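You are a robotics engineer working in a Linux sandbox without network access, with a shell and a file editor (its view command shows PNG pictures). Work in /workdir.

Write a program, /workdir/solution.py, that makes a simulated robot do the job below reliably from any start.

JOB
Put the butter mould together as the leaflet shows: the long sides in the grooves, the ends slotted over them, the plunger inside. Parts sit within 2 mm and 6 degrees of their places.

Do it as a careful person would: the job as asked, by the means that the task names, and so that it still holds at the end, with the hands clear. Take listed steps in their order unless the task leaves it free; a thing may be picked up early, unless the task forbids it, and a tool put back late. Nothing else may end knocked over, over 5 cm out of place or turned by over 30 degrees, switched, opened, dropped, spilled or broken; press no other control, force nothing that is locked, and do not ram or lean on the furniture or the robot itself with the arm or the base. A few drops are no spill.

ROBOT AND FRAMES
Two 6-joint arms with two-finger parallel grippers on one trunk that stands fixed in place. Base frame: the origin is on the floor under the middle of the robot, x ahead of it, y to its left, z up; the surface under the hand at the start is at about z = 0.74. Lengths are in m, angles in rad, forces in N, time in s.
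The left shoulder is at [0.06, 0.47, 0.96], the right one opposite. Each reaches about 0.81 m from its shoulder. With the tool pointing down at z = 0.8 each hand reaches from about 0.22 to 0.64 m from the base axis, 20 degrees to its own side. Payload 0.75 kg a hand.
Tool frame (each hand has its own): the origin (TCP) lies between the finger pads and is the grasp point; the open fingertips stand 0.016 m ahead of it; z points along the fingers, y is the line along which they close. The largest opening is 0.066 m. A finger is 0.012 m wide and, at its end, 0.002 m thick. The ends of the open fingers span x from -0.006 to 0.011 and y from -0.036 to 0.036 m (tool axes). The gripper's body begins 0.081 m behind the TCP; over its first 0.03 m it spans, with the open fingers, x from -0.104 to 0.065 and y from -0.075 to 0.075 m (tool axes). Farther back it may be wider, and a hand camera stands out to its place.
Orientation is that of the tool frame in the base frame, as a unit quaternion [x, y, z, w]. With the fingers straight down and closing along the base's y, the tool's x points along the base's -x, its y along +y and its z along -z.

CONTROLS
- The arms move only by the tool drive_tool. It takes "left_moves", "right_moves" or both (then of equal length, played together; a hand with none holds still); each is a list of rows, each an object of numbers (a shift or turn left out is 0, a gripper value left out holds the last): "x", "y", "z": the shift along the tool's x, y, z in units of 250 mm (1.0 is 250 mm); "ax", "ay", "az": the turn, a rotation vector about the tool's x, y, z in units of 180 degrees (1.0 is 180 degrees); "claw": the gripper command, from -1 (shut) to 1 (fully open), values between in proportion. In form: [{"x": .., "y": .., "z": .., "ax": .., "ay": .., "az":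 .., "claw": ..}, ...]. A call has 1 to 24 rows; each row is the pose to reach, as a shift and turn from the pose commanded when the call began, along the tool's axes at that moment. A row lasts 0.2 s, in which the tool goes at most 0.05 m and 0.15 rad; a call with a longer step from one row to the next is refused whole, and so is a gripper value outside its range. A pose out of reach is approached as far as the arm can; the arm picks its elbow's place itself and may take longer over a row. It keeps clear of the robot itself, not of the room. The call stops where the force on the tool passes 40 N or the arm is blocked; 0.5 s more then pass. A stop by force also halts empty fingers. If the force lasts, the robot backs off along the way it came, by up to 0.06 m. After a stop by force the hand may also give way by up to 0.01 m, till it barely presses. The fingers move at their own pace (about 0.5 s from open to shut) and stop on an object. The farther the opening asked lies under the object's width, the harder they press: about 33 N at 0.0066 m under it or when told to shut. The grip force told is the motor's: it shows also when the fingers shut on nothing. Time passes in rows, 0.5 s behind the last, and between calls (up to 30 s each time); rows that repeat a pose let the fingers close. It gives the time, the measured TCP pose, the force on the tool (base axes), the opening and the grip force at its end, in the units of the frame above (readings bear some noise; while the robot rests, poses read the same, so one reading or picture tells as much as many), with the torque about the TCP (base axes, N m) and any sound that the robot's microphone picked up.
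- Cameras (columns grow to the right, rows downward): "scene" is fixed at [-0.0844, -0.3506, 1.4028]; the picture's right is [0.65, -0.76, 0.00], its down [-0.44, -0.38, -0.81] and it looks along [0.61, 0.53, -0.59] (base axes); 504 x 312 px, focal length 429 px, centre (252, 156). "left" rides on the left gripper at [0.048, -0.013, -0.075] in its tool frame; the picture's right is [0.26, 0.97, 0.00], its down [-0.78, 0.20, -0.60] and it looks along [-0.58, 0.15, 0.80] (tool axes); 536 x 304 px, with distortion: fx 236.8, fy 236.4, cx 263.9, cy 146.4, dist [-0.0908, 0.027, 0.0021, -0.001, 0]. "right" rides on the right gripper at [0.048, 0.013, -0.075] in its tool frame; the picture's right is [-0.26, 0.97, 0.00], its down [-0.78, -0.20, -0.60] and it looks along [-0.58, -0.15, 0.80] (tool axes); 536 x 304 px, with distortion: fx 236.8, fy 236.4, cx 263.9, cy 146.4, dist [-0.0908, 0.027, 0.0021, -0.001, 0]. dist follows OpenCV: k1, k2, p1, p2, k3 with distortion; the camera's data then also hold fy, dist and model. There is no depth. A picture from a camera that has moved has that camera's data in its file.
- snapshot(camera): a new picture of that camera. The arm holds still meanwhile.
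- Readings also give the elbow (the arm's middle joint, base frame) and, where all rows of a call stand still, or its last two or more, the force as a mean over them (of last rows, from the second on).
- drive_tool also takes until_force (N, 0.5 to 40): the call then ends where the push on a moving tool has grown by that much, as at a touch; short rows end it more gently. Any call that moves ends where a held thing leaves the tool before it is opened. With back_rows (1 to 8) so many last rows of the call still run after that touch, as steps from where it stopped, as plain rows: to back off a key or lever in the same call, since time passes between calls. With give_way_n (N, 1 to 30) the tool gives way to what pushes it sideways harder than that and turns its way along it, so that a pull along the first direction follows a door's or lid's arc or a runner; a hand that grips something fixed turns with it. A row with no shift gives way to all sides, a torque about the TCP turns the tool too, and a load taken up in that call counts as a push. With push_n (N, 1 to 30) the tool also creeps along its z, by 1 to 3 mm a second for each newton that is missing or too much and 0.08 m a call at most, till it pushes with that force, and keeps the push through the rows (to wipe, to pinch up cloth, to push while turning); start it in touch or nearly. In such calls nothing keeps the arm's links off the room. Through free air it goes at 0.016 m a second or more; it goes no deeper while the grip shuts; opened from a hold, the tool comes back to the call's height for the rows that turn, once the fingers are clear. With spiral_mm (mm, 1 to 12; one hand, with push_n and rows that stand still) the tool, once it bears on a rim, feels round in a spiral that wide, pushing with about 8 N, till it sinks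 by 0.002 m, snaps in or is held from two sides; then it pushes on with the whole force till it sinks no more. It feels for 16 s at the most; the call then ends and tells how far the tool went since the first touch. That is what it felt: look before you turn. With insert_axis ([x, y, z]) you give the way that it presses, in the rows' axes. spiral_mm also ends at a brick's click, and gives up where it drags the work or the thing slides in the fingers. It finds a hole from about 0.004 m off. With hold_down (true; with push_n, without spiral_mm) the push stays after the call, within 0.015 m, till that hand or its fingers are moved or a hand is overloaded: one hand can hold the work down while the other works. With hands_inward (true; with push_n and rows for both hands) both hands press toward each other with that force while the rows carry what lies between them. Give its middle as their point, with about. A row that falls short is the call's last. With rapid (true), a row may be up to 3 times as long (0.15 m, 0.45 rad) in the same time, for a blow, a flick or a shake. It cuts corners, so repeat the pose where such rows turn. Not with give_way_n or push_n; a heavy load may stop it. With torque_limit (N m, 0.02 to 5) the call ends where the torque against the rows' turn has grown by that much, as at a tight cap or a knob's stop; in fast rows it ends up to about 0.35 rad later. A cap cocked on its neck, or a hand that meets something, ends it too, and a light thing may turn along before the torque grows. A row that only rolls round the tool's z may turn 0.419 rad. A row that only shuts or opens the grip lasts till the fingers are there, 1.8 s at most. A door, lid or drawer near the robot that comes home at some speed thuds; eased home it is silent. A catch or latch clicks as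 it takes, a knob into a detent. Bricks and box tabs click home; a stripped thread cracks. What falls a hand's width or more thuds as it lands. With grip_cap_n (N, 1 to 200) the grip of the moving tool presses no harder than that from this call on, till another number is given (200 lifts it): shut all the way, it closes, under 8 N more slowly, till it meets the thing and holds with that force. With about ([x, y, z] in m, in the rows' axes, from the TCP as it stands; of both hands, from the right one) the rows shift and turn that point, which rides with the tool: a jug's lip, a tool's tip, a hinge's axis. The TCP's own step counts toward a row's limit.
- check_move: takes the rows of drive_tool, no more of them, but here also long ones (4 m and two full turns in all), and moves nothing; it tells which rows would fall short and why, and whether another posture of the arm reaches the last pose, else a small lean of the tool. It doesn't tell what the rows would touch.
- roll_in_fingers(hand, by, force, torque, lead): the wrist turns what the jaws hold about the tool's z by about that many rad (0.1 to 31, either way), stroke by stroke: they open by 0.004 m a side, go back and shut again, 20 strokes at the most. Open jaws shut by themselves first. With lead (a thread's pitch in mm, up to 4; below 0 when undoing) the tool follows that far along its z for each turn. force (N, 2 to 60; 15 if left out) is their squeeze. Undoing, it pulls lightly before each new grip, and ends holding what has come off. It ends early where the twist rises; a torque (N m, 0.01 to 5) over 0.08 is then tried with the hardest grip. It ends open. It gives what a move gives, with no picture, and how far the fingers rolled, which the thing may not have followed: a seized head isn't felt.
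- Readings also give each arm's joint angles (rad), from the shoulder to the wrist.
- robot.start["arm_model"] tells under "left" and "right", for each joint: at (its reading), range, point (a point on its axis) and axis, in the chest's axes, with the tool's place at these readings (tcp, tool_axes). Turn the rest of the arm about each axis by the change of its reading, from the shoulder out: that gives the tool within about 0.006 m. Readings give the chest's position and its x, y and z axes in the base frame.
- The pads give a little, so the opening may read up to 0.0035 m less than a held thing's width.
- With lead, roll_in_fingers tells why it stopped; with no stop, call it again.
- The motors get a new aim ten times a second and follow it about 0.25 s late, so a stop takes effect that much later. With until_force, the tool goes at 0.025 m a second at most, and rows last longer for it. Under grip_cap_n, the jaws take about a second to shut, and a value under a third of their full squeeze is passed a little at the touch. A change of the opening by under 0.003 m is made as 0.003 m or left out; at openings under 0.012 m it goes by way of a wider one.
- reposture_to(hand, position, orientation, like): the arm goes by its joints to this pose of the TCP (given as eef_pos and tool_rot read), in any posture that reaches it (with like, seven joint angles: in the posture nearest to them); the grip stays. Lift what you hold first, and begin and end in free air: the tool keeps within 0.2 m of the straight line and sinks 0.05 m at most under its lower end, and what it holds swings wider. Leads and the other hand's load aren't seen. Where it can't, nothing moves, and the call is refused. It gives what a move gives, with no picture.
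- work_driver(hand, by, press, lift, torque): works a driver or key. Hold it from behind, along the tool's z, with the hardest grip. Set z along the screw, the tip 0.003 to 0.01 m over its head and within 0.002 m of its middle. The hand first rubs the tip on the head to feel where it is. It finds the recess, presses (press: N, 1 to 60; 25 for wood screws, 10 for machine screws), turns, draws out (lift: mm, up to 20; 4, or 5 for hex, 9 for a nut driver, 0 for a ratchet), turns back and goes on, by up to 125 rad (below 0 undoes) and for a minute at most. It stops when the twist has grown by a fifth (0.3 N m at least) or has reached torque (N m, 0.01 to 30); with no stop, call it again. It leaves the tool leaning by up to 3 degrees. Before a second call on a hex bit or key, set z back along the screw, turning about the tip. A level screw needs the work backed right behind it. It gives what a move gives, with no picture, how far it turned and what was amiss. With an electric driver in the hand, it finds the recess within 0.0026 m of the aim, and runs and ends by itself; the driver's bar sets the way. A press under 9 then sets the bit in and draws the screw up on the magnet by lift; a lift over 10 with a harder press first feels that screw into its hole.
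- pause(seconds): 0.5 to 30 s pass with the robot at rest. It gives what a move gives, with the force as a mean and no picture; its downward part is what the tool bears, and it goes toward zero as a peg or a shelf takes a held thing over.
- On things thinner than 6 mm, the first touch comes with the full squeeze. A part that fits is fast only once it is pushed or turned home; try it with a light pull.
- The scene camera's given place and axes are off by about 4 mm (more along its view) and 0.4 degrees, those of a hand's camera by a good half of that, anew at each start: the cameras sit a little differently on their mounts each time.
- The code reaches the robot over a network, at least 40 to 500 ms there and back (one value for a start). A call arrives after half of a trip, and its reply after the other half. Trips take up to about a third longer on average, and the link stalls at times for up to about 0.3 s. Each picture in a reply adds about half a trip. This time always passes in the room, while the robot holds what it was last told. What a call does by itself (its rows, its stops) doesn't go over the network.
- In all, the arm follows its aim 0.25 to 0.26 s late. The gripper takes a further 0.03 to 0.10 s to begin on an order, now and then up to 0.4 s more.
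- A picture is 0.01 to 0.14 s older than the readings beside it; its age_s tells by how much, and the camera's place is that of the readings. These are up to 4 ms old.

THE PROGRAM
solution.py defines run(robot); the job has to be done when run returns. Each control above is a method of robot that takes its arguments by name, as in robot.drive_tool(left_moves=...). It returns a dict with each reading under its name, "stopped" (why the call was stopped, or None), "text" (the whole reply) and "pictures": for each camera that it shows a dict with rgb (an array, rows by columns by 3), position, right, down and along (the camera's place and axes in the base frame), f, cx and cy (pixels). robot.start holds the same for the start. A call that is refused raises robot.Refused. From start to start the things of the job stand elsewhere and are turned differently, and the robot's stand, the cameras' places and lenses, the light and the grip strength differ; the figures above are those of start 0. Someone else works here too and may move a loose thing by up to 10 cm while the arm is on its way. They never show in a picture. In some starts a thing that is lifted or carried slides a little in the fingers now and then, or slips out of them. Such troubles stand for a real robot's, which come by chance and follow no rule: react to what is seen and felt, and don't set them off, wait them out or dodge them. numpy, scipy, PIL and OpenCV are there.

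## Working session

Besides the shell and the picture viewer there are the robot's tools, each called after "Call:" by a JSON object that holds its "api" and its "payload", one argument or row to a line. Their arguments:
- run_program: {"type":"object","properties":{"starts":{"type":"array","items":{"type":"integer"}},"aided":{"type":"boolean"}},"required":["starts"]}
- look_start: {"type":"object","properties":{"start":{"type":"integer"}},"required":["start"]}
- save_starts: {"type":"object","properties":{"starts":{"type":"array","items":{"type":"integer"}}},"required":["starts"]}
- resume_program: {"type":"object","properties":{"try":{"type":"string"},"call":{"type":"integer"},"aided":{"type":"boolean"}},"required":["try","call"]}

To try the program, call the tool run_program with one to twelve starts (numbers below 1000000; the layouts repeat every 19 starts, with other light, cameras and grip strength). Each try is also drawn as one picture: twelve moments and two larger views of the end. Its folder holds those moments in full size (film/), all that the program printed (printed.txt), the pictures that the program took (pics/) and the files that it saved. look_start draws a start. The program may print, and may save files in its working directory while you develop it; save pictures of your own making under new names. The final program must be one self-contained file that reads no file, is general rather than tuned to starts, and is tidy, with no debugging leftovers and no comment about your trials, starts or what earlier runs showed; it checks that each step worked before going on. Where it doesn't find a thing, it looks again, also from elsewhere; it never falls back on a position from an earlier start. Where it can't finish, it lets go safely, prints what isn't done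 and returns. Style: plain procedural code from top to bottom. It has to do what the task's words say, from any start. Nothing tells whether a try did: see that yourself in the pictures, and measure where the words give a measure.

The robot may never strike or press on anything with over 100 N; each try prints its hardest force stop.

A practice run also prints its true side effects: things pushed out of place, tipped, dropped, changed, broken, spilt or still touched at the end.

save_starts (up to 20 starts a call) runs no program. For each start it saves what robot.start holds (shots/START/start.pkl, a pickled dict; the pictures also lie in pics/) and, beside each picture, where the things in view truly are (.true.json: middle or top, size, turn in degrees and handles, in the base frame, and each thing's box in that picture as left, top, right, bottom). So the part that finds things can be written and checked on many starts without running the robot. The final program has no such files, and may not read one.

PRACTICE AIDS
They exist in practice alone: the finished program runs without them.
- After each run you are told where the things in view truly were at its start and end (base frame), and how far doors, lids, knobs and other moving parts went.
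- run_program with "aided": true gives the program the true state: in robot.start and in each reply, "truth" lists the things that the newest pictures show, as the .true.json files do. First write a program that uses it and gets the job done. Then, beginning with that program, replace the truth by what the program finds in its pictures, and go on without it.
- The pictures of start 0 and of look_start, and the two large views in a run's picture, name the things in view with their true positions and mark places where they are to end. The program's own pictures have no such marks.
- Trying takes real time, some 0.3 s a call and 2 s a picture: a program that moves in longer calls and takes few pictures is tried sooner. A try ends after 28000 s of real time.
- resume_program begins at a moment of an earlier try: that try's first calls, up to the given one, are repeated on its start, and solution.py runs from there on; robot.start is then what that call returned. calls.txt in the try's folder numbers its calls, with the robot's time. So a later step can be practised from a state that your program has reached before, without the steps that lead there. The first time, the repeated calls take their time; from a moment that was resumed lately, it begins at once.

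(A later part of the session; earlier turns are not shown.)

```bash
cd /workdir; cat src/p3.py
```

```text
# ---------------------------------------------------------------- the arms

SHOULDER = {"left": np.array([0.06, 0.47, 0.96]), "right": np.array([0.06, -0.47, 0.96])}
UPPER_ARM, FOREARM, HAND = 0.30594, 0.3, 0.2
REACH, WIDEST = 0.59, 66 * MM
TRAVEL_Z = 0.92

# What an arm's readings are off by: each joint's fixed offset, each joint's play (which changes with the posture),
# and the camera's mount. The last six belong to the thing that the arm is measuring itself against.
OFFSET, PLAY, MOUNT, ANCHOR = (slice(i, i + 6) for i in (0, 6, 12, 18))
PLAY_SPREAD = np.array([4, 4, 4, 5, 5, 5]) * 0.001


def tool_at(hand, joints):
    return (shift(*SHOULDER[hand]) @ turn("z", joints[0]) @ turn("y", joints[1]) @ shift(z=UPPER_ARM)
            @ turn("y", joints[2]) @ shift(z=FOREARM) @ turn("z", joints[3]) @ turn("y", joints[4])
            @ turn("z", joints[5]) @ shift(z=HAND))


def wrist_of(hand, tool):
    return tool[:3, 3] - HAND * tool[:3, 2] - SHOULDER[hand]


def joints_for(hand, tool, reach=0.605):
    """The joint angles for a tool pose; one that is too far out is drawn in level."""
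    x, y, z = wrist_of(hand, tool)
    out = min(np.hypot(x, y), np.sqrt(reach ** 2 - z ** 2))
    elbow = np.arccos((out ** 2 + z ** 2 - UPPER_ARM ** 2 - FOREARM ** 2) / (2 * UPPER_ARM * FOREARM))
    shoulder = np.arctan2(out, z) - np.arctan2(FOREARM * np.sin(elbow), UPPER_ARM + FOREARM * np.cos(elbow))
    waist = np.arctan2(y, x)
    rest = inv(turn("z", waist) @ turn("y", shoulder + elbow)) @ tool
    return np.r_[waist, shoulder, elbow, Rotation.from_matrix(rest[:3, :3]).as_euler("ZYZ")]


def read_tool(reply, hand):
    tool = shift(*reply[hand + "_eef_pos"])
    tool[:3, :3] = Rotation.from_quat(reply[hand + "_tool_rot"]).as_matrix()
    return tool


def home_of(robot, hand):
    """A pose up and back on the hand's own side, out of the scene camera's way."""
    shoulder = SHOULDER[hand]
    camera_outside = robot.start["pictures"]["scene"]["position"][1] / shoulder[1] > 1
    swing = -80 * DEG * np.sign(shoulder[1]) * camera_outside
    return shift(*shoulder) @ turn("z", swing) @ shift(0.27, 0, 0.04) @ HALF_TURN @ POINT_DOWN


def make_arm(robot, hand):
    picture, tool = robot.start["pictures"][hand], read_tool(robot.start, hand)
    joints, opening = joints_for(hand, tool), robot.start[hand + "_grip_width"]
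    mount, errors = inv(tool) @ camera_pose(picture), np.zeros(24)
    errors[MOUNT][:2] = find_camera_offset(make_view(picture), mount, opening)
    spread = spread_of([2.5 * DEG] * 6, PLAY_SPREAD, [0.8 * MM, 0.8 * MM, 2 * MM], [0.25 * DEG] * 3, [1] * 6)
    return {"robot": robot, "hand": hand, "mount": mount, "opening": opening, "joints": joints, "goal": joints,
            "aim": joints, "side": np.zeros(6), "trim": np.zeros(6), "miss": np.zeros(6),
            "errors": errors, "spread": spread, "anchor": None, "seen_at": joints, "home": home_of(robot, hand)}


def play_kept(arm, joints):
    """How much of the play in the last picture is still there at these joint angles."""
    return np.exp(-norm(joints - arm["seen_at"]) / 0.6)


def reading_error(arm, joints):
    return arm["errors"][OFFSET] + play_kept(arm, joints) * arm["errors"][PLAY]


def true_tool(arm, which="joints"):
    """Where the tool truly is or, for "goal", where it was last sent."""
    return tool_at(arm["hand"], arm[which] + reading_error(arm, arm[which]))


def true_mount(arm):
    return arm["mount"] @ from_vector(arm["errors"][MOUNT])


def true_camera(arm):
    return true_tool(arm) @ true_mount(arm)


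def goal_for(arm, tool):
    """What the joints have to read for the tool to truly be at this pose."""
    joints = joints_for(arm["hand"], tool, REACH + 3 * MM)
    return joints - reading_error(arm, joints - reading_error(arm, joints))


def trailing(arm, joints):
    """By how much the command has to lead the joints: gravity's sag, and friction against the last motion."""
    out = norm(wrist_of(arm["hand"], tool_at(arm["hand"], joints))[:2])
    sag = np.array([0, -43 * out, -9, 0, 0, 0])
    friction = np.array([4, 25 * out, 7, 2.5, 2.5, 4.5])
    return 0.001 * (sag + friction * arm["side"]) + arm["trim"]


def take_readings(arm, reply):
    arm["joints"] = joints_for(arm["hand"], read_tool(reply, arm["hand"]))
    arm["opening"] = reply[arm["hand"] + "_grip_width"]
    if reply["stopped"]:
        arm["goal"] = arm["aim"] = arm["joints"]
        raise RuntimeError(f"the {arm['hand']} arm was stopped: {reply['stopped']}")


def drive(arm, goals, opening=None):
    """Leads the joints through the goals, one row each, or more where the step is long."""
    hand, aims = arm["hand"], [arm["aim"]]
    for goal in goals:
        arm["side"] = np.where(abs(goal - arm["goal"]) > 0.0002, np.sign(goal - arm["goal"]), arm["side"])
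        arm["goal"] = goal
        last, aim = aims[-1], goal + trailing(arm, goal)
        distance, angle = apart(tool_at(hand, last), tool_at(hand, aim))
        count = int(max(distance / 0.035, angle / 0.11, abs(aim - last).max() / 0.12)) + 1
        aims += list(np.linspace(last, aim, count + 1)[1:])
    grip = {} if opening is None else {"claw": float(2 * opening / WIDEST - 1)}
    for first in range(1, len(aims), 24):
        origin = inv(tool_at(hand, arm["aim"]))
        steps = [to_vector(origin @ tool_at(hand, aim)) / np.repeat([0.25, np.pi], 3) for aim in aims[first:][:24]]
        rows = [dict(zip(("x", "y", "z", "ax", "ay", "az"), step.tolist()), **grip) for step in steps]
        reply = arm["robot"].drive_tool(**{hand + "_moves": rows})
        arm["aim"] = aims[first + len(rows) - 1]
        take_readings(arm, reply)


def straight(arm, start, end, step):
    """Goals along the straight line between two tool poses."""
    vector = to_vector(inv(start) @ end)
    count = int(max(norm(vector[:3]), 0.1 * norm(vector[3:])) / step) + 1
    return [goal_for(arm, start @ from_vector(vector * i / count)) for i in range(1, count + 1)]


def move(arm, *tools, step=15 * MM):
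    """Takes the tool through these poses on straight lines."""
    poses = (true_tool(arm, "goal"),) + tools
    drive(arm, [goal for start, end in zip(poses, tools) for goal in straight(arm, start, end, step)])


def raised(tool, height):
    return shift(z=max(height - tool[2, 3], 0)) @ tool


def travel(arm, tool, opening=None):
    """Up, across over everything on the table, and down to the pose."""
    start, over = true_tool(arm, "goal"), raised(tool, TRAVEL_Z)
    up = straight(arm, start, raised(start, TRAVEL_Z), 25 * MM)
    drive(arm, up + [goal_for(arm, over)] + straight(arm, over, tool, 25 * MM), opening)


def settle(arm, tool, back=(0, 0, 25 * MM), swing=1.0):
    """Comes to the pose from so far back with every joint moving, always the same way, so that friction acts
    the same. At full swing the run-up begins about 15 mm aside."""
    goal = goal_for(arm, tool)
    run_up = goal_for(arm, shift(*back) @ tool) - goal + swing * np.array([20, 9, -20, 25, 15, 30]) * 0.001
    arm["trim"] = np.clip(arm["trim"] + 0.35 * arm["miss"], -0.03, 0.03)
    drive(arm, [goal + run_up * share for share in (1, 1, 1, 0.8, 0.6, 0.45, 0.3, 0.2, 0.1, 0, 0, 0, 0)])
    arm["miss"] = goal - arm["joints"]


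def set_fingers(arm, opening):
    """Opens or shuts the fingers with the arm's command left as it is."""
    rows = [{"claw": float(2 * opening / WIDEST - 1)}] * 3
    take_readings(arm, arm["robot"].drive_tool(**{arm["hand"] + "_moves": rows}))


def relax(arm, lift=0.0):
    """Takes the load off a hand that presses on something, without moving it more than by the lift."""
    arm["goal"], arm["side"] = arm["joints"], np.zeros(6)
    drive(arm, [goal_for(arm, shift(z=lift) @ true_tool(arm)) if lift else arm["joints"]])


def renew_aim(arm):
    """Sends the arm, in free air, to where it is already aimed, so that its command is known exactly again."""
    tool = tool_at(arm["hand"], arm["aim"])
    take_readings(arm, arm["robot"].reposture_to(hand=arm["hand"], position=tool[:3, 3].tolist(),
                                                 orientation=Rotation.from_matrix(tool[:3, :3]).as_quat().tolist()))
    arm["trim"] = arm["miss"] = np.zeros(6)


def park(arm):
    if apart(true_tool(arm), arm["home"])[0] > 0.04:
        travel(arm, arm["home"])
        renew_aim(arm)


# ---------------------------------------------------------------- what is where

def make_things():
    """Each thing's pose is given in the frame of what it is on: the table (None), another thing or a camera.
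    A part that is "astray" has fallen or is in the other hand, and may be at any height and tilt."""
    things = {name: {"kind": kind, "on": None, "pose": None} for name, kind in
              (("base", "base"), ("long rack", "block"), ("end rack", "block"), ("plunger", "plunger"))}
    for kind, (number, side) in product(("long", "end"), ((1, 1), (2, -1))):
        things[f"{kind} {number}"] = {"kind": kind, "on": kind + " rack", "pose": shift(0, side * RACK_Y, RACK_FLOOR)}
    return {name: dict(thing, astray=False, last_seen=None, tries=0, pinches=0) for name, thing in things.items()}


def pose_of(cell, name):
    thing = cell["things"][name]
    if thing["on"] in cell["arms"]:
        return true_camera(cell["arms"][thing["on"]]) @ thing["pose"]
    return thing["pose"] if thing["on"] is None else pose_of(cell, thing["on"]) @ thing["pose"]


def things_on(cell, holder):
    return [name for name, thing in cell["things"].items() if thing["on"] == holder and thing["pose"] is not None]


def put_on(cell, name, holder, pose, astray=False):
    """Notes that the thing is at this pose now, on that holder."""
    if holder in cell["arms"]:
        pose = inv(true_camera(cell["arms"][holder])) @ pose
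    elif holder:
        pose = inv(pose_of(cell, holder)) @ pose
    cell["things"][name].update(on=holder, pose=pose, astray=astray)
    drop_anchor(cell["arms"].values(), name)


def drop_anchor(arms, name):
    for arm in arms:
        if arm["anchor"] == name:
            arm["anchor"] = None


def forget(cell, name):
    """Notes that the thing has to be looked for."""
    thing = cell["things"][name]
    if cell["things"].get(thing["on"], thing)["pose"] is not None:
        thing["last_seen"] = pose_of(cell, name)
    thing.update(on=None, pose=None)


def lose(cell, name):
    """Gives up on a thing that doesn't show as expected: first on what stood on it, the next time on itself."""
    for part in things_on(cell, name) or [name]:
        forget(cell, part)
    drop_anchor(cell["arms"].values(), name)
    raise RuntimeError(f"the {name} isn't as it was")


def lost_parts(cell):
    return [name for name, thing in cell["things"].items()
            if thing["kind"] not in ("base", "block") and thing["pose"] is None and thing["last_seen"] is not None]


def fallen_on_base(cell):
    """The fallen parts that lie where the mould is to be."""
    def in_mould(name):
        points = carry(inv(pose_of(cell, "base")) @ pose_of(cell, name), shape_of(cell, name)["points"])
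        return (abs(points[:, :2]) < [80 * MM, 58 * MM]).all(1).any()

    return [name for name in things_on(cell, None) if cell["things"][name]["astray"] and in_mould(name)]


def shape_of(cell, name, without=None):
    """The thing's shape together with what stands on it."""
    kind = cell["things"][name]["kind"]
    load = [cell["things"][other] for other in things_on(cell, name) if other != without]
    if kind == "base":
        filled = [np.sign(thing["pose"][1, 3]) for thing in load if thing["kind"] == "long"]
        own = base_shape([side * GROOVE_Y for side in (1, -1) if side not in filled])
    else:
        own = SHAPES[kind]
    return join((own, np.eye(4)), *[(SHAPES[thing["kind"]], thing["pose"]) for thing in load])


def bodies_around(cell, name, frame=np.eye(4)):
    """All else that is known, as (shape, pose in that frame)."""
    names = [other for holder in (None, "left", "right") for other in things_on(cell, holder) if other != name]
    return [(shape_of(cell, other, name), inv(frame) @ pose_of(cell, other)) for other in names]


def clearance(cell, name, pose):
    """How far the thing would be, at this pose, from all else that is known."""
    own = cKDTree(carry(pose, shape_of(cell, name)["points"][::5])[:, :2])
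    return min((own.query(carry(body, shape["points"][::5])[:, :2])[0].min()
                for shape, body in bodies_around(cell, name)), default=1.0)


def other_arm(cell, arm):
    return cell["arms"]["right" if arm["hand"] == "left" else "left"]


# ---------------------------------------------------------------- looking

def take_view(cell, arm):
    picture = arm["robot"].snapshot(camera=arm["hand"])["pictures"][arm["hand"]]
    arm["joints"] = joints_for(arm["hand"], camera_pose(picture) @ inv(arm["mount"]))
    kept = np.ones(24)
    kept[PLAY] = play_kept(arm, arm["joints"])
    arm["errors"] *= kept
    arm["spread"] *= np.outer(kept, kept)
    arm["spread"][PLAY, PLAY] += spread_of(PLAY_SPREAD) * (1.1 - kept[PLAY] ** 2)
    arm["seen_at"] = arm["joints"]
    view, other = make_view(picture), other_arm(cell, arm)
    hide_fingers(view, inv(true_mount(arm)), arm["opening"])
    if apart(true_tool(arm), true_tool(other))[0] < 0.18:
        hide_fingers(view, inv(true_camera(arm)) @ true_tool(other), other["opening"], 20)
    return view


def loosen(cell, arm, name, distance, angle):
    """Lets the arm's next measurements find the thing about that far from where it was."""
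    if arm["anchor"] != name:
        arm["spread"][ANCHOR], arm["spread"][:, ANCHOR], arm["anchor"] = 0, 0, name
        arm["spread"][ANCHOR, ANCHOR] = spread_of(0, 0, 0.2 * MM, 0.05 * DEG, 0.05 * DEG, 0)
    free = cell["things"][name]["astray"]
    arm["spread"][ANCHOR, ANCHOR] += spread_of(distance, distance, free * distance, [free * angle] * 2, angle)


def expected_sight(arm, errors, pose):
    """The thing's pose in the camera's frame, given the arm's errors, and how it changes with each of them."""
    def sight(errors):
        tool = tool_at(arm["hand"], arm["joints"] + errors[OFFSET] + errors[PLAY])
        return inv(tool @ arm["mount"] @ from_vector(errors[MOUNT])) @ pose @ from_vector(errors[ANCHOR])

    seen = sight(errors)
    return seen, np.array([to_vector(inv(seen) @ sight(errors + nudge)) for nudge in 1e-6 * np.eye(24)]).T / 1e-6


def calibrate(arm, thing, fit):
    """A Kalman update of the arm's errors and of the thing's pose from where the picture shows the thing."""
    errors = arm["errors"]
    for _ in range(3):
        seen, slope = expected_sight(arm, errors, thing["pose"])
        spread = slope @ arm["spread"] @ slope.T
        gain = arm["spread"] @ slope.T @ inv(spread)
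        errors = arm["errors"] + gain @ (to_vector(inv(seen) @ fit["pose"]) + slope @ (errors - arm["errors"]))
    rest = np.eye(24) - gain @ slope
    arm["spread"] = rest @ arm["spread"] @ rest.T + gain @ fit["spread"] @ gain.T
    pose = thing["pose"] @ from_vector(errors[ANCHOR])
    thing["pose"] = pose if thing["astray"] else pose @ shift(z=TABLE_Z - pose[2, 3])
    arm["errors"] = np.r_[errors[:ANCHOR.start], np.zeros(6)]


def centre_fingers(arm, point):
    """A Kalman update of the camera's mount from a point, in the camera's frame, midway between the fingers."""
    def aside(errors):
        return carry(arm["mount"] @ from_vector(errors[MOUNT]), point)[1]

    slope = np.array([aside(arm["errors"] + nudge) - aside(arm["errors"]) for nudge in 1e-6 * np.eye(24)]) / 1e-6
    gain = arm["spread"] @ slope / (slope @ arm["spread"] @ slope + (0.2 * MM) ** 2)
    gain[ANCHOR] = 0
    arm["errors"] = arm["errors"] - gain * aside(arm["errors"])
    rest = np.eye(24) - np.outer(gain, slope)
    arm["spread"] = rest @ arm["spread"] @ rest.T + np.outer(gain, gain) * (0.2 * MM) ** 2


def fit_thing(cell, arm, view, name, start=None):
    """Fits a thing with all that stands on it. While fallen parts may cover the base, only its outline counts."""
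    if name == "base" and lost_parts(cell) + fallen_on_base(cell):
        view = dict(view, valid=view["valid"] & grow(view["table"], 14))
    guess, slope = expected_sight(arm, arm["errors"], cell["things"][name]["pose"])
    spread = slope @ arm["spread"] @ slope.T
    fit = fit_edges(view, shape_of(cell, name), guess, spread, bodies_around(cell, name, true_camera(arm)),
                    start=start)
    off = to_vector(inv(guess) @ fit["pose"])
    fit["surprise"] = np.sqrt(off @ inv(spread) @ off)
    fit["merit"] = fit["match"] * (fit["support"] > 20 and fit["surprise"] < 5)
    return fit


def sight(cell, arm, view, name):
    """Measures a thing on the table in this view, also if it has been moved. Tells whether it was found."""
    thing, camera, shape = cell["things"][name], true_camera(arm), shape_of(cell, name)
    drop_anchor([other_arm(cell, arm)], name)
    if arm["anchor"] != name:
        loosen(cell, arm, name, 8 * MM, (4 if thing["astray"] else 2) * DEG)
    before, spread, others = thing["pose"], arm["spread"].copy(), bodies_around(cell, name, camera)
    fit = fit_thing(cell, arm, view, name)
    if fit["merit"] < 0.87:
        near = search_near(view, camera, colour_evidence(view, others), shape, before, np.arange(-12, 13, 4) * DEG, 50)
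        fit = max(fit, fit_thing(cell, arm, view, name, inv(camera) @ near[1]), key=lambda fit: fit["merit"])
    if fit["merit"] < 0.8:
        loosen(cell, arm, name, *((20 * MM, 15 * DEG) if thing["astray"] else (0.2, 1.0)))
        rest = shift(*-carry(before, middle_of(shape))[:2], -TABLE_Z) @ before
        for _, pose in [near] + search_table(view, camera, shape, others, rest)[:2]:
            thing["pose"] = pose if pose[:3, 0] @ before[:3, 0] > 0 else pose @ HALF_TURN
            elsewhere = fit_thing(cell, arm, view, name)
            if elsewhere["merit"] > max(0.75, fit["merit"] + 0.1):
                fit = elsewhere
                break
        else:
            thing["pose"], arm["spread"] = before, spread
    if fit["merit"] > 0.55:
        calibrate(arm, thing, fit)
    return fit["merit"] > 0.55


def measure_part(cell, arm, view, name, spread, slides, pivot=np.eye(4)):
    """Fits one part by itself, in the camera's frame: where it should be or, if that is clearly better, after one
    of the slides. The spread and the slides are given in the pivot's frame."""
    camera, shape = true_camera(arm), SHAPES[cell["things"][name]["kind"]]
    expected, others = inv(camera) @ pose_of(cell, name), bodies_around(cell, name, camera)
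    axes = np.kron(np.eye(2), pivot[:3, :3])
    axes[:3, 3:] = np.cross(pivot[:3, 3], pivot[:3, :3].T).T
    stay = fit_edges(view, shape, expected, axes @ spread @ axes.T, others, (5, 4, 3, 2.5))
    if stay["even"] < 0.87:
        loose = axes @ (spread + spread_of(1.5 * MM, 0, 4 * MM, 0.5 * DEG, 3 * DEG, 0.3 * DEG)) @ axes.T
        best = max((fit_edges(view, shape, expected @ pivot @ slide @ inv(pivot), loose, others) for slide in slides),
                   key=lambda fit: fit["even"])
        if best["even"] > max(stay["even"] + 0.15, 0.75) and best["support"] > stay["support"]:
            return dict(best, slid=True)
    return dict(stay, slid=False)


def search_upright(cell, view, camera, name, least_match=0.75):
    """Looks in this view for a thing that stands anywhere on the table. Tells whether it was found."""
    shape, others, last = shape_of(cell, name), bodies_around(cell, name, camera), cell["things"][name]["last_seen"]
    for score, pose in search_table(view, camera, shape, others)[:2]:
        reach = max(3, 4 * MM * view["focal"] / norm(pose[:3, 3] - camera[:3, 3]))
        fit = fit_edges(view, shape, inv(camera) @ pose, spread_of(0.01, 0.01, 0.003, 0.02, 0.02, 0.1), others,
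                        (reach, reach, 3, 2.5, 2))
        if score > 0.35 and fit["match"] > least_match:
            pose, known = camera @ fit["pose"], 0 if last is None else yaw_of(last)
            put_on(cell, name, None, on_table(*pose[:2, 3], known + wrap(yaw_of(pose) - known, np.pi)))
            return True
    return False


def ways_to_lie(kind):
    """How a fallen part may have come to rest: (roll, pitch, height of its foot)."""
    if kind == "plunger":
        ways = [(0, 0, 0), (102, 0, 0), (0, 118, 0), (25, 0, 0), (0, 20, 0), (75, 0, 0), (0, 0, 22), (102, 0, 22),
                (0, 0, 72), (20, 0, 55), (0, 15, 55)]
    else:
        ways = [(90, 0, 0), (90, 0, 22), (90, 0, 72), (90, 15, 0), (90, -15, 0), (0, 0, 8), (0, 15, 8), (30, 0, 0),
                (60, 0, 0), (120, 0, 0), (150, 0, 0)]
    return [resting(SHAPES[kind], turn("y", pitch * DEG) @ turn("x", roll * DEG), height * MM)
            for roll, pitch, height in ways]


def toppled(kind, pose):
    """Where a board that stood at this pose lies if it has fallen over on the base. No colour shows it there."""
    flat = resting(SHAPES[kind], turn("x", np.pi / 2), BASE_TOP)
    spot = on_table(*pose[:2, 3], yaw_of(pose))
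    return [spot @ shift(y=y * MM) @ flat for y in range(-45, 46, 10) if kind != "plunger"]


def search_astray(cell, view, camera, name):
    """Looks in this view for a part that may lie anywhere and anyhow. Tells whether it was found."""
    kind = cell["things"][name]["kind"]
    shape, others = SHAPES[kind], bodies_around(cell, name, camera)
    starts = [item for rest in ways_to_lie(kind) for item in search_table(view, camera, shape, others, rest)[:2]]
    starts = [pose for score, pose in starts if score > 0.3]
    for thing in cell["things"].values():
        if thing["kind"] == kind and thing["last_seen"] is not None:
            starts += [thing["last_seen"]] + toppled(kind, thing["last_seen"])
    overturn = shift(*middle_of(shape)) @ turn("x", np.pi) @ shift(*-middle_of(shape))
    evidence, found = colour_evidence(view, others), []
    for start, flip in product(starts, [np.eye(4)] if kind == "plunger" else [np.eye(4), overturn]):
        fit = {"pose": inv(camera) @ start @ flip}
        for reaches in ((10, 10, 7, 5), (5, 4, 3, 2.5)):
            fit = fit_edges(view, shape, fit["pose"], spread_of([10 * MM] * 3, [10 * DEG] * 3), others, reaches)
        pose = camera @ fit["pose"]
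        foot = heights(shape, pose).min() - TABLE_Z
        rests = abs(foot) < 10 * MM or (0 < foot < 0.09 and clearance(cell, name, pose) < 30 * MM)
        buried = inside(carry(fit["pose"], (shape["points"] + middle_of(shape)) / 2), others).mean() > 0.4
        if rests and not buried and fit["even"] > 0.65 and fit["support"] > 20:
            colours = slide_shape(view, evidence, shape, fit["pose"], 1)[0]
            found.append((fit["even"] + fit["match"] + colours + min(fit["support"], 60) / 100, pose))
    if found:
        put_on(cell, name, None, max(found, key=lambda item: item[0])[1], astray=True)
    return bool(found)


def survey(cell, names):
    """Looks for these things with the scene camera."""
    for arm in cell["arms"].values():
        park(arm)
    picture = cell["robot"].snapshot(camera="scene")["pictures"]["scene"]
    view = make_view(picture)
    for name in names:
        search_upright(cell, view, camera_pose(picture), name, 0.55)


def facing(arm, pose):
    """The pose, or the same turned by half, whichever has its x axis toward the arm's shoulder."""
    return pose if pose[:2, 0] @ (SHOULDER[arm["hand"]] - pose[:3, 3])[:2] > 0 else pose @ HALF_TURN


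def reaches(arm, tool, rise=0.0):
    return norm(wrist_of(arm["hand"], shift(z=rise) @ tool)) < REACH


def strain(arm, tool):
    """How near the pose takes the arm to the end of its reach or of a wrist joint's range: 1 at the very end."""
    roll, bend, spin = joints_for(arm["hand"], tool)[3:]
    out = norm(wrist_of(arm["hand"], tool))
    return max(abs(out - 0.39) / (REACH - 0.39), abs(roll) / 2.8, abs(bend - 1.2) / 0.9, abs(spin) / 2.8)


def viewpoint(arm, point, heading, distance):
    """A tool pose that shows the point clear of the fingers, from the heading's side as far as the arm allows."""
    x, y, _ = SHOULDER[arm["hand"]] - point
    for share in (1, 0.75, 0.5, 0.25, 0):
        for lean in np.arange(0, 46 - 30 * share, 5) * DEG:
            tool = turn("z", np.arctan2(y, x) + share * wrap(heading - np.arctan2(y, x))) @ POINT_DOWN
            tool = tool @ turn("y", -lean)
            tool[:3, 3] = point - carry(tool @ arm["mount"], distance * np.array([0, -0.18, 0.984]))
            if reaches(arm, tool):
                return tool
    return tool


def view_from_above(cell, arm, point, distance, swing=0.0):
    """Takes a picture of the point, from the shoulder's side or so far round from there."""
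    x, y, _ = SHOULDER[arm["hand"]] - point
    laden = bool(things_on(cell, arm["hand"]))
    park(other_arm(cell, arm))
    travel(arm, viewpoint(arm, point, np.arctan2(y, x) + swing, max(distance, 0.31 * laden)), None if laden else WIDEST)
    return take_view(cell, arm)


def nearest_arm(cell, point):
    return cell["arms"]["left" if point[1] > 0 else "right"]


def locate(cell, name):
    """If the thing's place isn't known, looks for it where it was last and then all over the table."""
    thing = cell["things"][name]
    search = search_upright if thing["kind"] in ("base", "block") else search_astray
    stops = [(x, y, 0.36, 0) for x, y in ((0.5, 0.15), (0.52, 0.55), (0.55, -0.15), (0.34, 0.3), (0.34, -0.05),
                                          (0.6, 0.35), (0.34, 0.62))]
    if thing["last_seen"] is not None:
        stops = [(*thing["last_seen"][:2, 3], 0.28, swing) for swing in (0, 0.9, -0.9)] + stops
    for x, y, distance, swing in stops:
        if thing["pose"] is None:
            arm = nearest_arm(cell, (x, y))
            view = view_from_above(cell, arm, np.array([x, y, TABLE_Z]), distance, swing)
            search(cell, view, true_camera(arm), name)
    if thing["pose"] is None:
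        raise RuntimeError(f"the {name} wasn't found")


def look_at(cell, arm, name):
    """Measures a thing with the hand's camera and gives the view. Looks again, also from elsewhere, if need be."""
    for swing, distance in ((0, 0.24), (0.7, 0.3), (-0.7, 0.3), (0, 0.24)):
        expected = carry(pose_of(cell, name), middle_of(shape_of(cell, name)))
        view = view_from_above(cell, arm, expected, distance, swing)
        found = sight(cell, arm, view, name)
        if found and norm(carry(pose_of(cell, name), middle_of(shape_of(cell, name))) - expected) < 20 * MM:
            return view
    return lose(cell, name)
```

```bash
cd /workdir; cat dev/t_rel.py; cat dev/r.py; cat dev/dbg.py | head -90; python dev/t_rel.py 035_start43 | head -60
```

```text
"held long at HOVER-last/END: estimate relative to the true place vs truth"
import sys,pickle,re,glob
exec(''.join(open('/workdir/src/p%d.py'%i).read() for i in (1,2,3)))
np.set_printoptions(linewidth=220,suppress=True,precision=1)
d='/workdir/runs/'+sys.argv[1]
L={e['n']:e for e in pickle.load(open(d+'/log.pkl','rb'))}
def tru(n):
    T=L[n]['truth']; T=T.get('things',[]) if isinstance(T,dict) else T
    b=[t for t in T if t['name']=='butter mould base'][0]; B=shift(*b['centre'])@turn('z',b['yaw']*DEG)
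    ls=[t for t in T if t['name']=='long mould side']
    out=[]
    for t in ls:
        p=carry(inv(B),np.array(t['centre']))/MM
        if abs(p[0])<20 and abs(p[1])<50:
            s=np.sign(B[:2,0]@(SHOULDER['left']-B[:3,3])[:2])
            out.append('x%.1f y%.1f z%.1f t%s'%(s*p[0],s*(p[1]-np.sign(p[1])*33.1),p[2]-34,t.get('tilt')))
    return out
last=None
for l in open(d+'/dbg.txt'):
    w=l.split()
    if w[2]=='HOVER': last=l
    if w[2]=='END':
        print(last.split()[1],last[last.index('['):].strip(),tru(int(last.split()[1][1:])),'|',w[1],l[l.index('['):].strip(),tru(int(w[1][1:])))
    if w[2]=='SEAT' and w[3]!='long': break

RESUME = ("031_start32", 127, None); RETRIES = 2
_pace = pace
def pace(kind, height):
    sink, lag, drift = _pace(kind, height)
    return (sink, -1, drift) if kind == "end" and height < 28 * MM and TRIAL else (sink, lag, drift)
TRIAL = [(0, 0), (0.9, 0), (-0.9, 0), (0, 0.9), (0, -0.9), (0.7, 0.7), (-0.7, -0.7)]
def STEP(cell):
    global NUDGES
    while TRIAL:
        nudge = TRIAL[0]; NUDGES = np.array([nudge, nudge, (0, 0), (0, 0)]); say("NOTE trial", nudge)
        fetch(cell, "end 2"); fit_in(cell, "end 2", PLACES["end"][1]); TRIAL.pop(0)
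        inspect(cell); find_missing(cell)
        if TRIAL: take(cell, "end 2")


# ======== development hooks
import pickle, time, traceback, os
np.set_printoptions(linewidth=200, suppress=True, precision=2)
DBG = {"n": 0, "calls": 0, "log": [], "fits": [], "cell": None, "t0": time.process_time()}
def fmt(pose):
    v = to_vector(pose); return "[%.1f %.1f %.1f | %.2f %.2f %.2f]" % (*v[:3] / MM, *v[3:] / DEG)
_out = open("dbg.txt", "w")
def say(*a): print("c%d p%d" % (DBG["calls"], DBG["n"]), *a, flush=True, file=_out)
class Spy:
    def __init__(s, r): s.r = r; s.start = r.start; s.Refused = r.Refused
    def __getattr__(s, k):
        def f(**a):
            DBG["calls"] += 1
            hand = DBG.get("drop"); key = f"{hand}_moves"
            if k == "drive_tool" and key in a and len(a[key]) > 5 and abs(a[key][-1].get("x", 0)) + abs(a[key][-1].get("y", 0)) > 0.3:
                rows = a[key]; n = int(RNG.integers(1, len(rows) - 1)); DBG["drop"] = None; DBG["calls"] += 1
                s.r.drive_tool(**{key: rows[:n - 1] + [dict(r, claw=1.0) for r in rows[n - 1:n + 2]]})
                o = s.r.drive_tool(**{key: [{"claw": -1.0}] * 3}); o["stopped"] = "INJECTED at row %d of %d" % (n, len(rows))
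            else: o = getattr(s.r, k)(**a)
            DBG["reply"] = o
            if k == "snapshot":
                DBG["n"] += 1; DBG["truth"] = o.get("truth")
            elif o.get("stopped"): say("STOP", o["stopped"], o["left_eef_pos"], o["right_eef_pos"])
            return o
        return f
_make_view = make_view
def make_view(picture):
    v = _make_view(picture)
    DBG["log"].append({"n": DBG["n"], "call": DBG["calls"], "picture": picture, "fits": [], "truth": DBG.get("truth")}); DBG["view"] = v
    return v
_hide = hide_fingers
def hide_fingers(view, tool, opening, *a):
    DBG["log"][-1].setdefault("fingers", (tool, opening)); _hide(view, tool, opening, *a)
_fit_edges = fit_edges
def fit_edges(view, shape, guess, spread, others, *a, **k):
    f = _fit_edges(view, shape, guess, spread, others, *a, **k)
    small = lambda s: {k: (v.astype(np.float32) if k != "stuff" else v) for k, v in s.items()}
    DBG["log"][-1]["fits"].append(dict(shape=small(shape), guess=guess, spread=spread, a=a, k=k, fit=f,
                                       others=[({"boxes": s["boxes"], "stuff": s["stuff"]}, p) for s, p in others]))
    return f
_sight = sight
def sight(cell, arm, view, name):
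    before = cell["things"][name]["pose"]; n = len(DBG["log"][-1]["fits"])
    ok = _sight(cell, arm, view, name); F = DBG["log"][-1]["fits"][n:]; f = max((x["fit"] for x in F), key=lambda f: f.get("merit", 0))
    DBG["log"][-1]["fits"][n:] = [x for x in F if x["fit"] is f]
    say("sight", arm["hand"], name, "ok" if ok else "FAILED", "fits", len(F), "m%.2f s%.0f z%.1f" % (f["match"], f["support"], f.get("surprise", 0)),
        "moved", fmt(inv(before) @ cell["things"][name]["pose"]))
    return ok
_measure_part = measure_part
def measure_part(cell, arm, view, name, *a):
    g = inv(true_camera(arm)) @ pose_of(cell, name); n = len(DBG["log"][-1]["fits"]); f = _measure_part(cell, arm, view, name, *a)
    F = DBG["log"][-1]["fits"]; stay = F[n]["fit"]; F[n:] = [x for x in F[n:] if x["fit"]["pose"] is f["pose"]][:1]
    say("part", name, "SLID(%.2f/%.0f)" % (stay["even"], stay["support"]) if f["slid"] else "ok", "e%.2f s%.0f" % (f["even"], f["support"]), "moved", fmt(inv(g) @ f["pose"]), truth_error(cell, name))
    return f
NAMES = {"long": "long mould side", "end": "short mould end", "plunger": "butter mould plunger", "base": "butter mould base"}
def truth_error(cell, name):
    kind = cell["things"][name]["kind"]; T = DBG.get("truth") or []
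    if isinstance(T, dict): T = T.get("things", [])
    c = carry(pose_of(cell, name), np.array([0, 0, {"long": .03, "end": .0263, "plunger": .043, "base": .011}[kind]]))
    T = [t for t in T if t["name"] == NAMES[kind]]
    if not T: return ""
    t = min(T, key=lambda t: norm(t["centre"] - c)); return "true-est %s tilt %s" % (np.round((t["centre"] - c) / MM), t.get("tilt"))
def truth_on_base(cell, name, place):
    kind = cell["things"][name]["kind"]; T = DBG.get("truth") or []
    if isinstance(T, dict): T = T.get("things", [])
    tb = [t for t in T if t["name"] == NAMES["base"]]; tp = [t for t in T if t["name"] == NAMES[kind]]
    if not tb or not tp: return ""
    B = shift(*tb[0]["centre"]) @ turn("z", tb[0]["yaw"] * DEG) @ shift(z=-.011)
    if cell["things"]["base"]["pose"][:3, 0] @ B[:3, 0] < 0: B = B @ HALF_TURN
    F = inv(B @ place @ shift(z={"long": .03, "end": .0263, "plunger": .043}[kind]))
    t = min(tp, key=lambda t: norm(carry(F, np.array(t["centre"]))))
    return "TRUE %s tilt %s" % (np.round(carry(F, np.array(t["centre"])) / MM, 1), t.get("tilt"))
def truth_list(kind):
    T = DBG.get("truth") or []
    if isinstance(T, dict): T = T.get("things", [])
    return ["%s yaw %s tilt %s" % (np.round(np.array(t["centre"]) * 1000), t.get("yaw"), t.get("tilt")) for t in T if t["name"] == NAMES[kind]]
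_search_astray = search_astray
def search_astray(cell, view, camera, name):
    t = time.process_time(); ok = _search_astray(cell, view, camera, name); E = DBG["log"][-1]; th = cell["things"][name]
    E["astray"] = dict(name=name, camera=camera, things=copy.deepcopy(cell["things"]), others=bodies_around(cell, name, camera))
    E["fits"] = [x for x in E["fits"] if ok and np.allclose(camera @ x["fit"]["pose"], th["pose"])][:1]
    say("SEARCH", name, ok and "e%.2f %s" % (E["fits"][0]["fit"]["even"], fmt(th["pose"])), ok and truth_error(cell, name), "" if ok else truth_list(th["kind"]), "%.0fs" % (time.process_time() - t))
    return ok
_make_arm = make_arm
def make_arm(robot, hand):
    DBG[hand] = _make_arm(robot, hand); return DBG[hand]
_run = run
def run(robot):
p17 [ 0.59  0.2  10.    0.26 -0.14  0.23] ['x-2.0 y-1.1 z12.0 t1'] | p18 [ 2.61 -0.39  1.95  0.45 -3.2  -0.08] ['x-2.3 y-0.2 z4.0 t3']
p22 [ 0.44  0.27 10.18  0.3  -0.11  0.09] ['x-2.0 y-1.1 z12.0 t1'] | p23 [ 1.07  0.85  5.43  0.49 -0.28  0.08] ['x-2.6 y-2.4 z7.0 t1']
p26 [-0.01 -0.33 10.61  0.15 -0.02  0.  ] ['x-1.3 y0.1 z12.0 t1'] | p27 [-0.06 -0.33  2.07  0.02 -2.98 -0.28] ['x0.2 y0.4 z3.0 t3']
p30 [-0.07  0.06  9.75  0.37  0.23 -0.27] ['x-1.4 y-1.1 z11.0 t1'] | p31 [ 0.06  0.05  5.49  0.42  0.25 -0.38] ['x-2.7 y-0.5 z7.0 t1']
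p34 [ 0.38 -0.16 10.11  0.44  0.12 -0.04] ['x-1.4 y-1.1 z12.0 t1'] | p35 [ 2.47 -0.4   2.29  0.67 -3.22 -0.03] ['x-1.7 y-0.2 z4.0 t3']
p40 [ 0.6   0.02  9.45  0.2  -0.16  0.1 ] ['x-2.1 y-2.4 z11.0 t1'] | p41 [ 0.35 -1.32  5.93 -0.16 -0.08  0.09] ['x-1.4 y-1.1 z7.0 t1']
p45 [-0.    0.24  9.87  0.41  0.16 -0.16] ['x-1.4 y-1.1 z11.0 t1'] | p46 [ 1.91  0.69  2.65  0.69 -2.99 -0.23] ['x-1.7 y-0.2 z4.0 t3']
p49 [-0.44 -0.12  9.7   0.13 -0.03  0.2 ] ['x-1.4 y-1.1 z11.0 t1'] | p50 [-0.24 -0.69  2.23  0.01 -3.4  -0.38] ['x0.5 y-0.5 z3.0 t3']
p62 [-0.42  0.11  9.33  0.14 -0.   -0.2 ] ['x-1.4 y-1.1 z11.0 t1'] | p63 [-0.09 -0.25  5.3  -0.02 -1.08 -0.44] ['x-1.4 y-1.1 z7.0 t1']
p68 [ 0.34  0.17  9.99  0.13 -0.14  0.1 ] ['x-2.4 y-1.4 z11.0 t2'] | p69 [ 1.42  0.33  5.88  0.16 -1.34  0.19] ['x-2.4 y-1.4 z7.0 t1']
p74 [ 0.23 -0.18  9.36  0.05  0.14 -0.27] ['x-2.7 y-0.5 z11.0 t2'] | p75 [-0.1  -0.03  1.69  0.16 -3.58 -0.41] ['x-0.5 y-0.8 z3.0 t3']
p78 [ 0.47 -0.12 10.72  0.23 -0.14 -0.24] ['x-3.1 y-0.7 z12.0 t2'] | p79 [ 2.21 -0.33  1.52  0.18 -4.22 -0.28] ['x-3.1 y-0.7 z4.0 t3']
p92 [ 0.53 -0.26  9.51  0.3   0.   -0.15] ['x-1.8 y-1.4 z11.0 t1'] | p93 [ 0.32 -0.17  1.96  0.04 -2.8  -0.11] ['x0.1 y-0.8 z3.0 t3']
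p96 [-0.03  0.34  9.55  0.4   0.11  0.07] ['x-1.5 y-2.3 z11.0 t1'] | p97 [-0.87 -0.92  2.19  0.12 -2.23  0.02] ['x0.1 y-0.8 z3.0 t3']
p100 [ 0.25 -0.35  8.49  0.05  0.04  0.06] ['x-2.1 y-0.4 z10.0 t2'] | p101 [ 2.11 -0.21  2.62  0.19 -2.9  -0.08] ['x-2.1 y-0.4 z4.0 t3']
p107 [ 0.18  0.03  8.88  0.26  0.11 -0.05] ['x-2.8 y-1.6 z10.0 t1'] | p108 [ 2.37 -0.22  2.32 -0.1  -3.61 -0.26] ['x-2.8 y-1.6 z4.0 t3']
p110 [-0.09  0.22  9.08  0.23  0.12 -0.12] ['x-1.8 y-1.4 z11.0 t2'] | p111 [-0.43 -0.11 -2.22  0.22  0.12 -0.41] ['x-0.9 y-1.1 z0.0 t1']
p125 [-0.11 -0.52 11.31 -0.04  0.05  0.06] ['x-0.9 y-1.1 z0.0 t0', 'x-1.8 y-0.7 z11.0 t1'] | p126 [-0.7  -0.56  3.36  0.15 -2.48  0.05] ['x-1.1 y-0.1 z0.0 t0', 'x1.1 y0.1 z3.0 t2']
p129 [ 0.52 -0.29  8.52  0.13 -0.08 -0.04] ['x-0.2 y0.1 z0.0 t0', 'x-0.8 y-0.4 z8.0 t1'] | p130 [ 0.12 -0.33  6.42  0.13  0.   -0.03] ['x-0.2 y0.1 z0.0 t0', 'x-0.8 y-0.4 z6.0 t0']
p133 [-0.23 -0.12  9.79  0.08  0.27 -0.16] ['x-0.2 y0.1 z0.0 t0', 'x-0.1 y0.8 z10.0 t0'] | p134 [-0.03  0.59  2.9   0.23 -3.14 -0.14] ['x-1.1 y-0.1 z0.0 t0', 'x0.2 y-0.1 z3.0 t2']
p142 [ 0.01 -0.02  7.41  0.    0.09 -0.11] ['x-0.9 y-1.1 z0.0 t0', 'x-1.8 y-0.7 z8.0 t1'] | p143 [ 0.69 -0.11  5.36 -0.04 -1.83  0.36] ['x0.1 y-0.8 z0.0 t0', 'x-0.8 y-0.4 z6.0 t1']
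p146 [ 0.31  0.28 10.94  0.13  0.14  0.13] ['x0.1 y-0.8 z0.0 t0', 'x0.2 y-0.1 z11.0 t1'] | p147 [ 1.3  -0.16 -0.11  0.15 -0.99 -0.1 ] ['x0.1 y-0.8 z0.0 t0', 'x0.2 y-0.1 z0.0 t0']
p163 [ 0.61 -0.55 53.71  0.06 -0.02  0.27] ['x0.1 y-0.8 z0.0 t0', 'x0.2 y-0.1 z0.0 t0'] | p166 [-0.77 -0.1  21.89 -0.33  0.04  0.16] ['x-0.2 y0.1 z0.0 t0', 'x0.2 y-0.1 z0.0 t0']
```

```bash
cd /workdir; cat dev/t_rel2.py; cat dev/t_rel3.py; python dev/t_rel.py 035_start46 | head -30; ls runs | tail -30
```

```text
"long attempts: estimate vs truth in the mouth frame (x+ = away from the shoulder)"
import sys,pickle,re,glob,os
exec(''.join(open('/workdir/src/p%d.py'%i).read() for i in (1,2,3)))
np.set_printoptions(linewidth=220,suppress=True,precision=2)
NUD=np.array([(0, 0), (0, 1), (0, -1), (1, 0), (-1, 0), (0, 2), (0, -2), (0, 0)])*.5
rows=[]
for d in sorted(sum((glob.glob('/workdir/runs/%s_start*'%p) for p in sys.argv[1:]),[])):
    L={e['n']:e for e in pickle.load(open(d+'/log.pkl','rb'))}; S=pickle.load(open(d+'/state.pkl','rb'))
    def tru(n,B0,M):
        T=L[n]['truth']; T=T.get('things',[]) if isinstance(T,dict) else T
        b=[t for t in T if t['name']=='butter mould base']
        if not b: return np.full(3,np.nan)
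        b=b[0]; B=shift(*b['centre'])@turn('z',b['yaw']*DEG)@shift(z=-.011)
        if B[:2,0]@B0[:2,0]<0: B=B@HALF_TURN
        P=[carry(inv(B@M@shift(z=.03)),np.array(t['centre']))/MM for t in T if t['name']=='long mould side']
        return min(P,key=norm)
    for l in open(d+'/dbg.txt'):
        w=l.split(); v=lambda:np.array([float(x) for x in re.findall(r'\[(.*?)\]',l)[0].split()])
        if w[2]=='CHECKPOINT' and w[3]=='fit_in':
            _,_,(name,place),c=[s for s in S if s[0]==int(w[0][1:]) and s[1]=='fit_in'][0]; k=0; B0=c['things']['base']['pose']
            arm=c['arms']['left']; g=inv(true_mount(arm)@c['things'][name]['pose']); tool=B0@place@g
            M=place if tool[:2,0]@(SHOULDER['left']-tool[:3,3])[:2]>0 else place@HALF_TURN
            s=-np.sign(g[0,0]); F=np.diag([s,s,1,1]); al=(B0@M@F)[:2,0]@(B0[:2,3]-SHOULDER['left'][:2])/norm(B0[:2,3]-SHOULDER['left'][:2])
        if w[2]=='HOVER': h=v(); hn=int(w[1][1:]); tr=[]
        if w[2]=='DOWN': tr.append(v())
        if w[2]=='END': e=v(); en=int(w[1][1:])
        if w[2]=='SEAT' and w[3]=='long':
            f=np.array([s,s,1]); n=np.r_[NUD[k],0]
            rows.append(dict(d=d[-11:],k=k,name=name,al=al,ok=float(w[-1])<3,est=(h[:3]+n)*f+[.7,0,0],tru=tru(hn,B0,M)*f,end=(e[:3]+n)*f+[.7,0,0],pitch=e[4]*s,tend=tru(en,B0,M)*f,d1=(tr[0][:3]-h[:3])*f,d2=(tr[1][:3]-h[:3])*f,yaw=h[5],ci=int(w[0][1:]))); k+=1
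pickle.dump(rows,open('/workdir/dev/longs.pkl','wb'))
import pickle,numpy as np
np.set_printoptions(linewidth=220,suppress=True,precision=2)
R=pickle.load(open('/workdir/dev/longs.pkl','rb')); R=[r for r in R if np.isfinite(r['tru']).all()]
A=lambda k,S=R:np.array([r[k] for r in S])
F=[r for r in R if r['k']==0]
print('first attempts',len(F),'ok',A('ok',F).mean(),'est',A('est',F).mean(0),A('est',F).std(0),'true',A('tru',F).mean(0),A('tru',F).std(0),'err',(A('tru',F)-A('est',F)).mean(0),(A('tru',F)-A('est',F)).std(0))
print('drift1',A('d1',F).mean(0),A('d1',F).std(0),'drift2',A('d2',F).mean(0),A('d2',F).std(0))
for lo,hi in((-9,-1),(-1,-.5),(-.5,0),(0,.5),(.5,1),(1,1.5),(1.5,2),(2,9)):
    S=[r for r in R if lo<=r['tru'][0]<hi]
    if S: print('true x',lo,hi,len(S),'ok %.2f'%A('ok',S).mean(),'far up',(A('pitch',S)<-1).sum(),'near up',(A('pitch',S)>1).sum())
for lo,hi in((-9,-.5),(-.5,0),(0,.5),(.5,1),(1,9)):
    S=[r for r in R if lo<=r['est'][1]+r['d1'][1]<hi]
    if S: print('est y at d1',lo,hi,len(S),'ok %.2f'%A('ok',S).mean())
S=[r for r in R if r['ok']]; print('seated true',np.nanmean(A('tend',S),0),np.nanstd(A('tend',S),0))
E=A('tru',F)-A('est',F); print('corr err x,z',np.corrcoef(E[:,0],E[:,2])[0,1],'al',np.corrcoef(E[:,0],A('al',F))[0,1])
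for lo,hi in((-1,.3),(.3,.7),(.7,1.1)):
    m=(A('al',F)>=lo)&(A('al',F)<hi); print('al',lo,hi,m.sum(),'err',E[m].mean(0),'d1',A('d1',F)[m].mean(0),'d2',A('d2',F)[m].mean(0),A('ok',F)[m].mean())
p15 [-0.49 -0.36 10.77 -0.12 -0.11 -0.22] ['x2.4 y0.4 z11.0 t1'] | p16 [-0.28 -1.    6.66 -0.22 -0.16 -0.08] ['x1.5 y0.9 z7.0 t1']
p20 [ 0.32 -0.47  8.36 -0.17  0.07 -0.09] ['x1.1 y-0.0 z9.0 t1'] | p21 [ 0.25 -0.13  3.56 -0.25  1.73  0.01] ['x0.2 y0.5 z4.0 t2']
p25 [-0.1  -0.05  9.09  0.06 -0.05  0.27] ['x1.5 y0.9 z9.0 t1'] | p26 [ 1.05  0.29  6.34  0.28 -0.36  0.02] ['x0.7 y1.3 z7.0 t1']
p30 [-0.11 -0.44 10.56 -0.17  0.03 -0.29] ['x0.7 y1.3 z11.0 t1'] | p31 [-0.42 -0.56  6.2  -0.23  0.05 -0.15] ['x1.5 y0.9 z7.0 t1']
p34 [-0.54 -0.23  9.64 -0.16  0.08 -0.04] ['x2.4 y0.4 z10.0 t1'] | p35 [-0.61  0.41  3.35  0.17  2.68 -0.24] ['x1.5 y0.9 z4.0 t3']
p38 [-0.14 -0.09  7.78  0.08 -0.1  -0.02] ['x1.1 y-0.0 z8.0 t1'] | p39 [-1.58 -0.99  3.57 -0.32  2.42 -0.2 ] ['x0.7 y1.3 z4.0 t3']
p43 [ 0.58  0.23  8.92  0.08 -0.09 -0.15] ['x1.1 y2.2 z9.0 t1'] | p44 [ 0.73  0.7   6.89  0.13 -0.25 -0.17] ['x1.5 y0.9 z7.0 t1']
p48 [ 0.63 -0.4   9.5   0.03 -0.26 -0.17] ['x1.5 y0.9 z10.0 t1'] | p49 [ 1.02  0.61  6.46  0.27 -0.43 -0.26] ['x1.5 y0.9 z7.0 t1']
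p55 [ 0.1  -0.02  7.78 -0.02 -0.12  0.08] ['x1.5 y0.9 z8.0 t1'] | p56 [ 1.07  0.03  0.01 -0.09 -0.3  -0.11] ['x0.7 y1.3 z0.0 t1']
p66 [-0.05 -0.34  9.21 -0.04  0.02 -0.05] ['x-1.1 y0.0 z9.0 t0', 'x1.1 y-0.0 z0.0 t0'] | p67 [-0.1  -0.71 -0.27 -0.33 -0.09 -0.23] ['x-0.0 y0.9 z0.0 t0', 'x0.5 y-0.0 z0.0 t0']
p83 [-0.58 -0.08 52.81 -0.   -0.04 -0.08] ['x-0.0 y0.9 z0.0 t0', 'x0.5 y-0.0 z0.0 t0'] | p87 [-0.89 -0.19 25.43  0.4   0.18 -0.16] ['x0.8 y0.4 z0.0 t0', 'x0.5 y-0.0 z0.0 t0']
030_start5
030_start6
030_start9
031_start22
031_start23
031_start25
031_start26
031_start27
031_start29
031_start30
031_start31
031_start32
031_start34
031_start36
031_start37
032_start32
033_start32
034_start32
035_start38
035_start39
035_start40
035_start43
035_start45
035_start46
035_start47
035_start48
035_start49
035_start51
035_start52
035_start54
```

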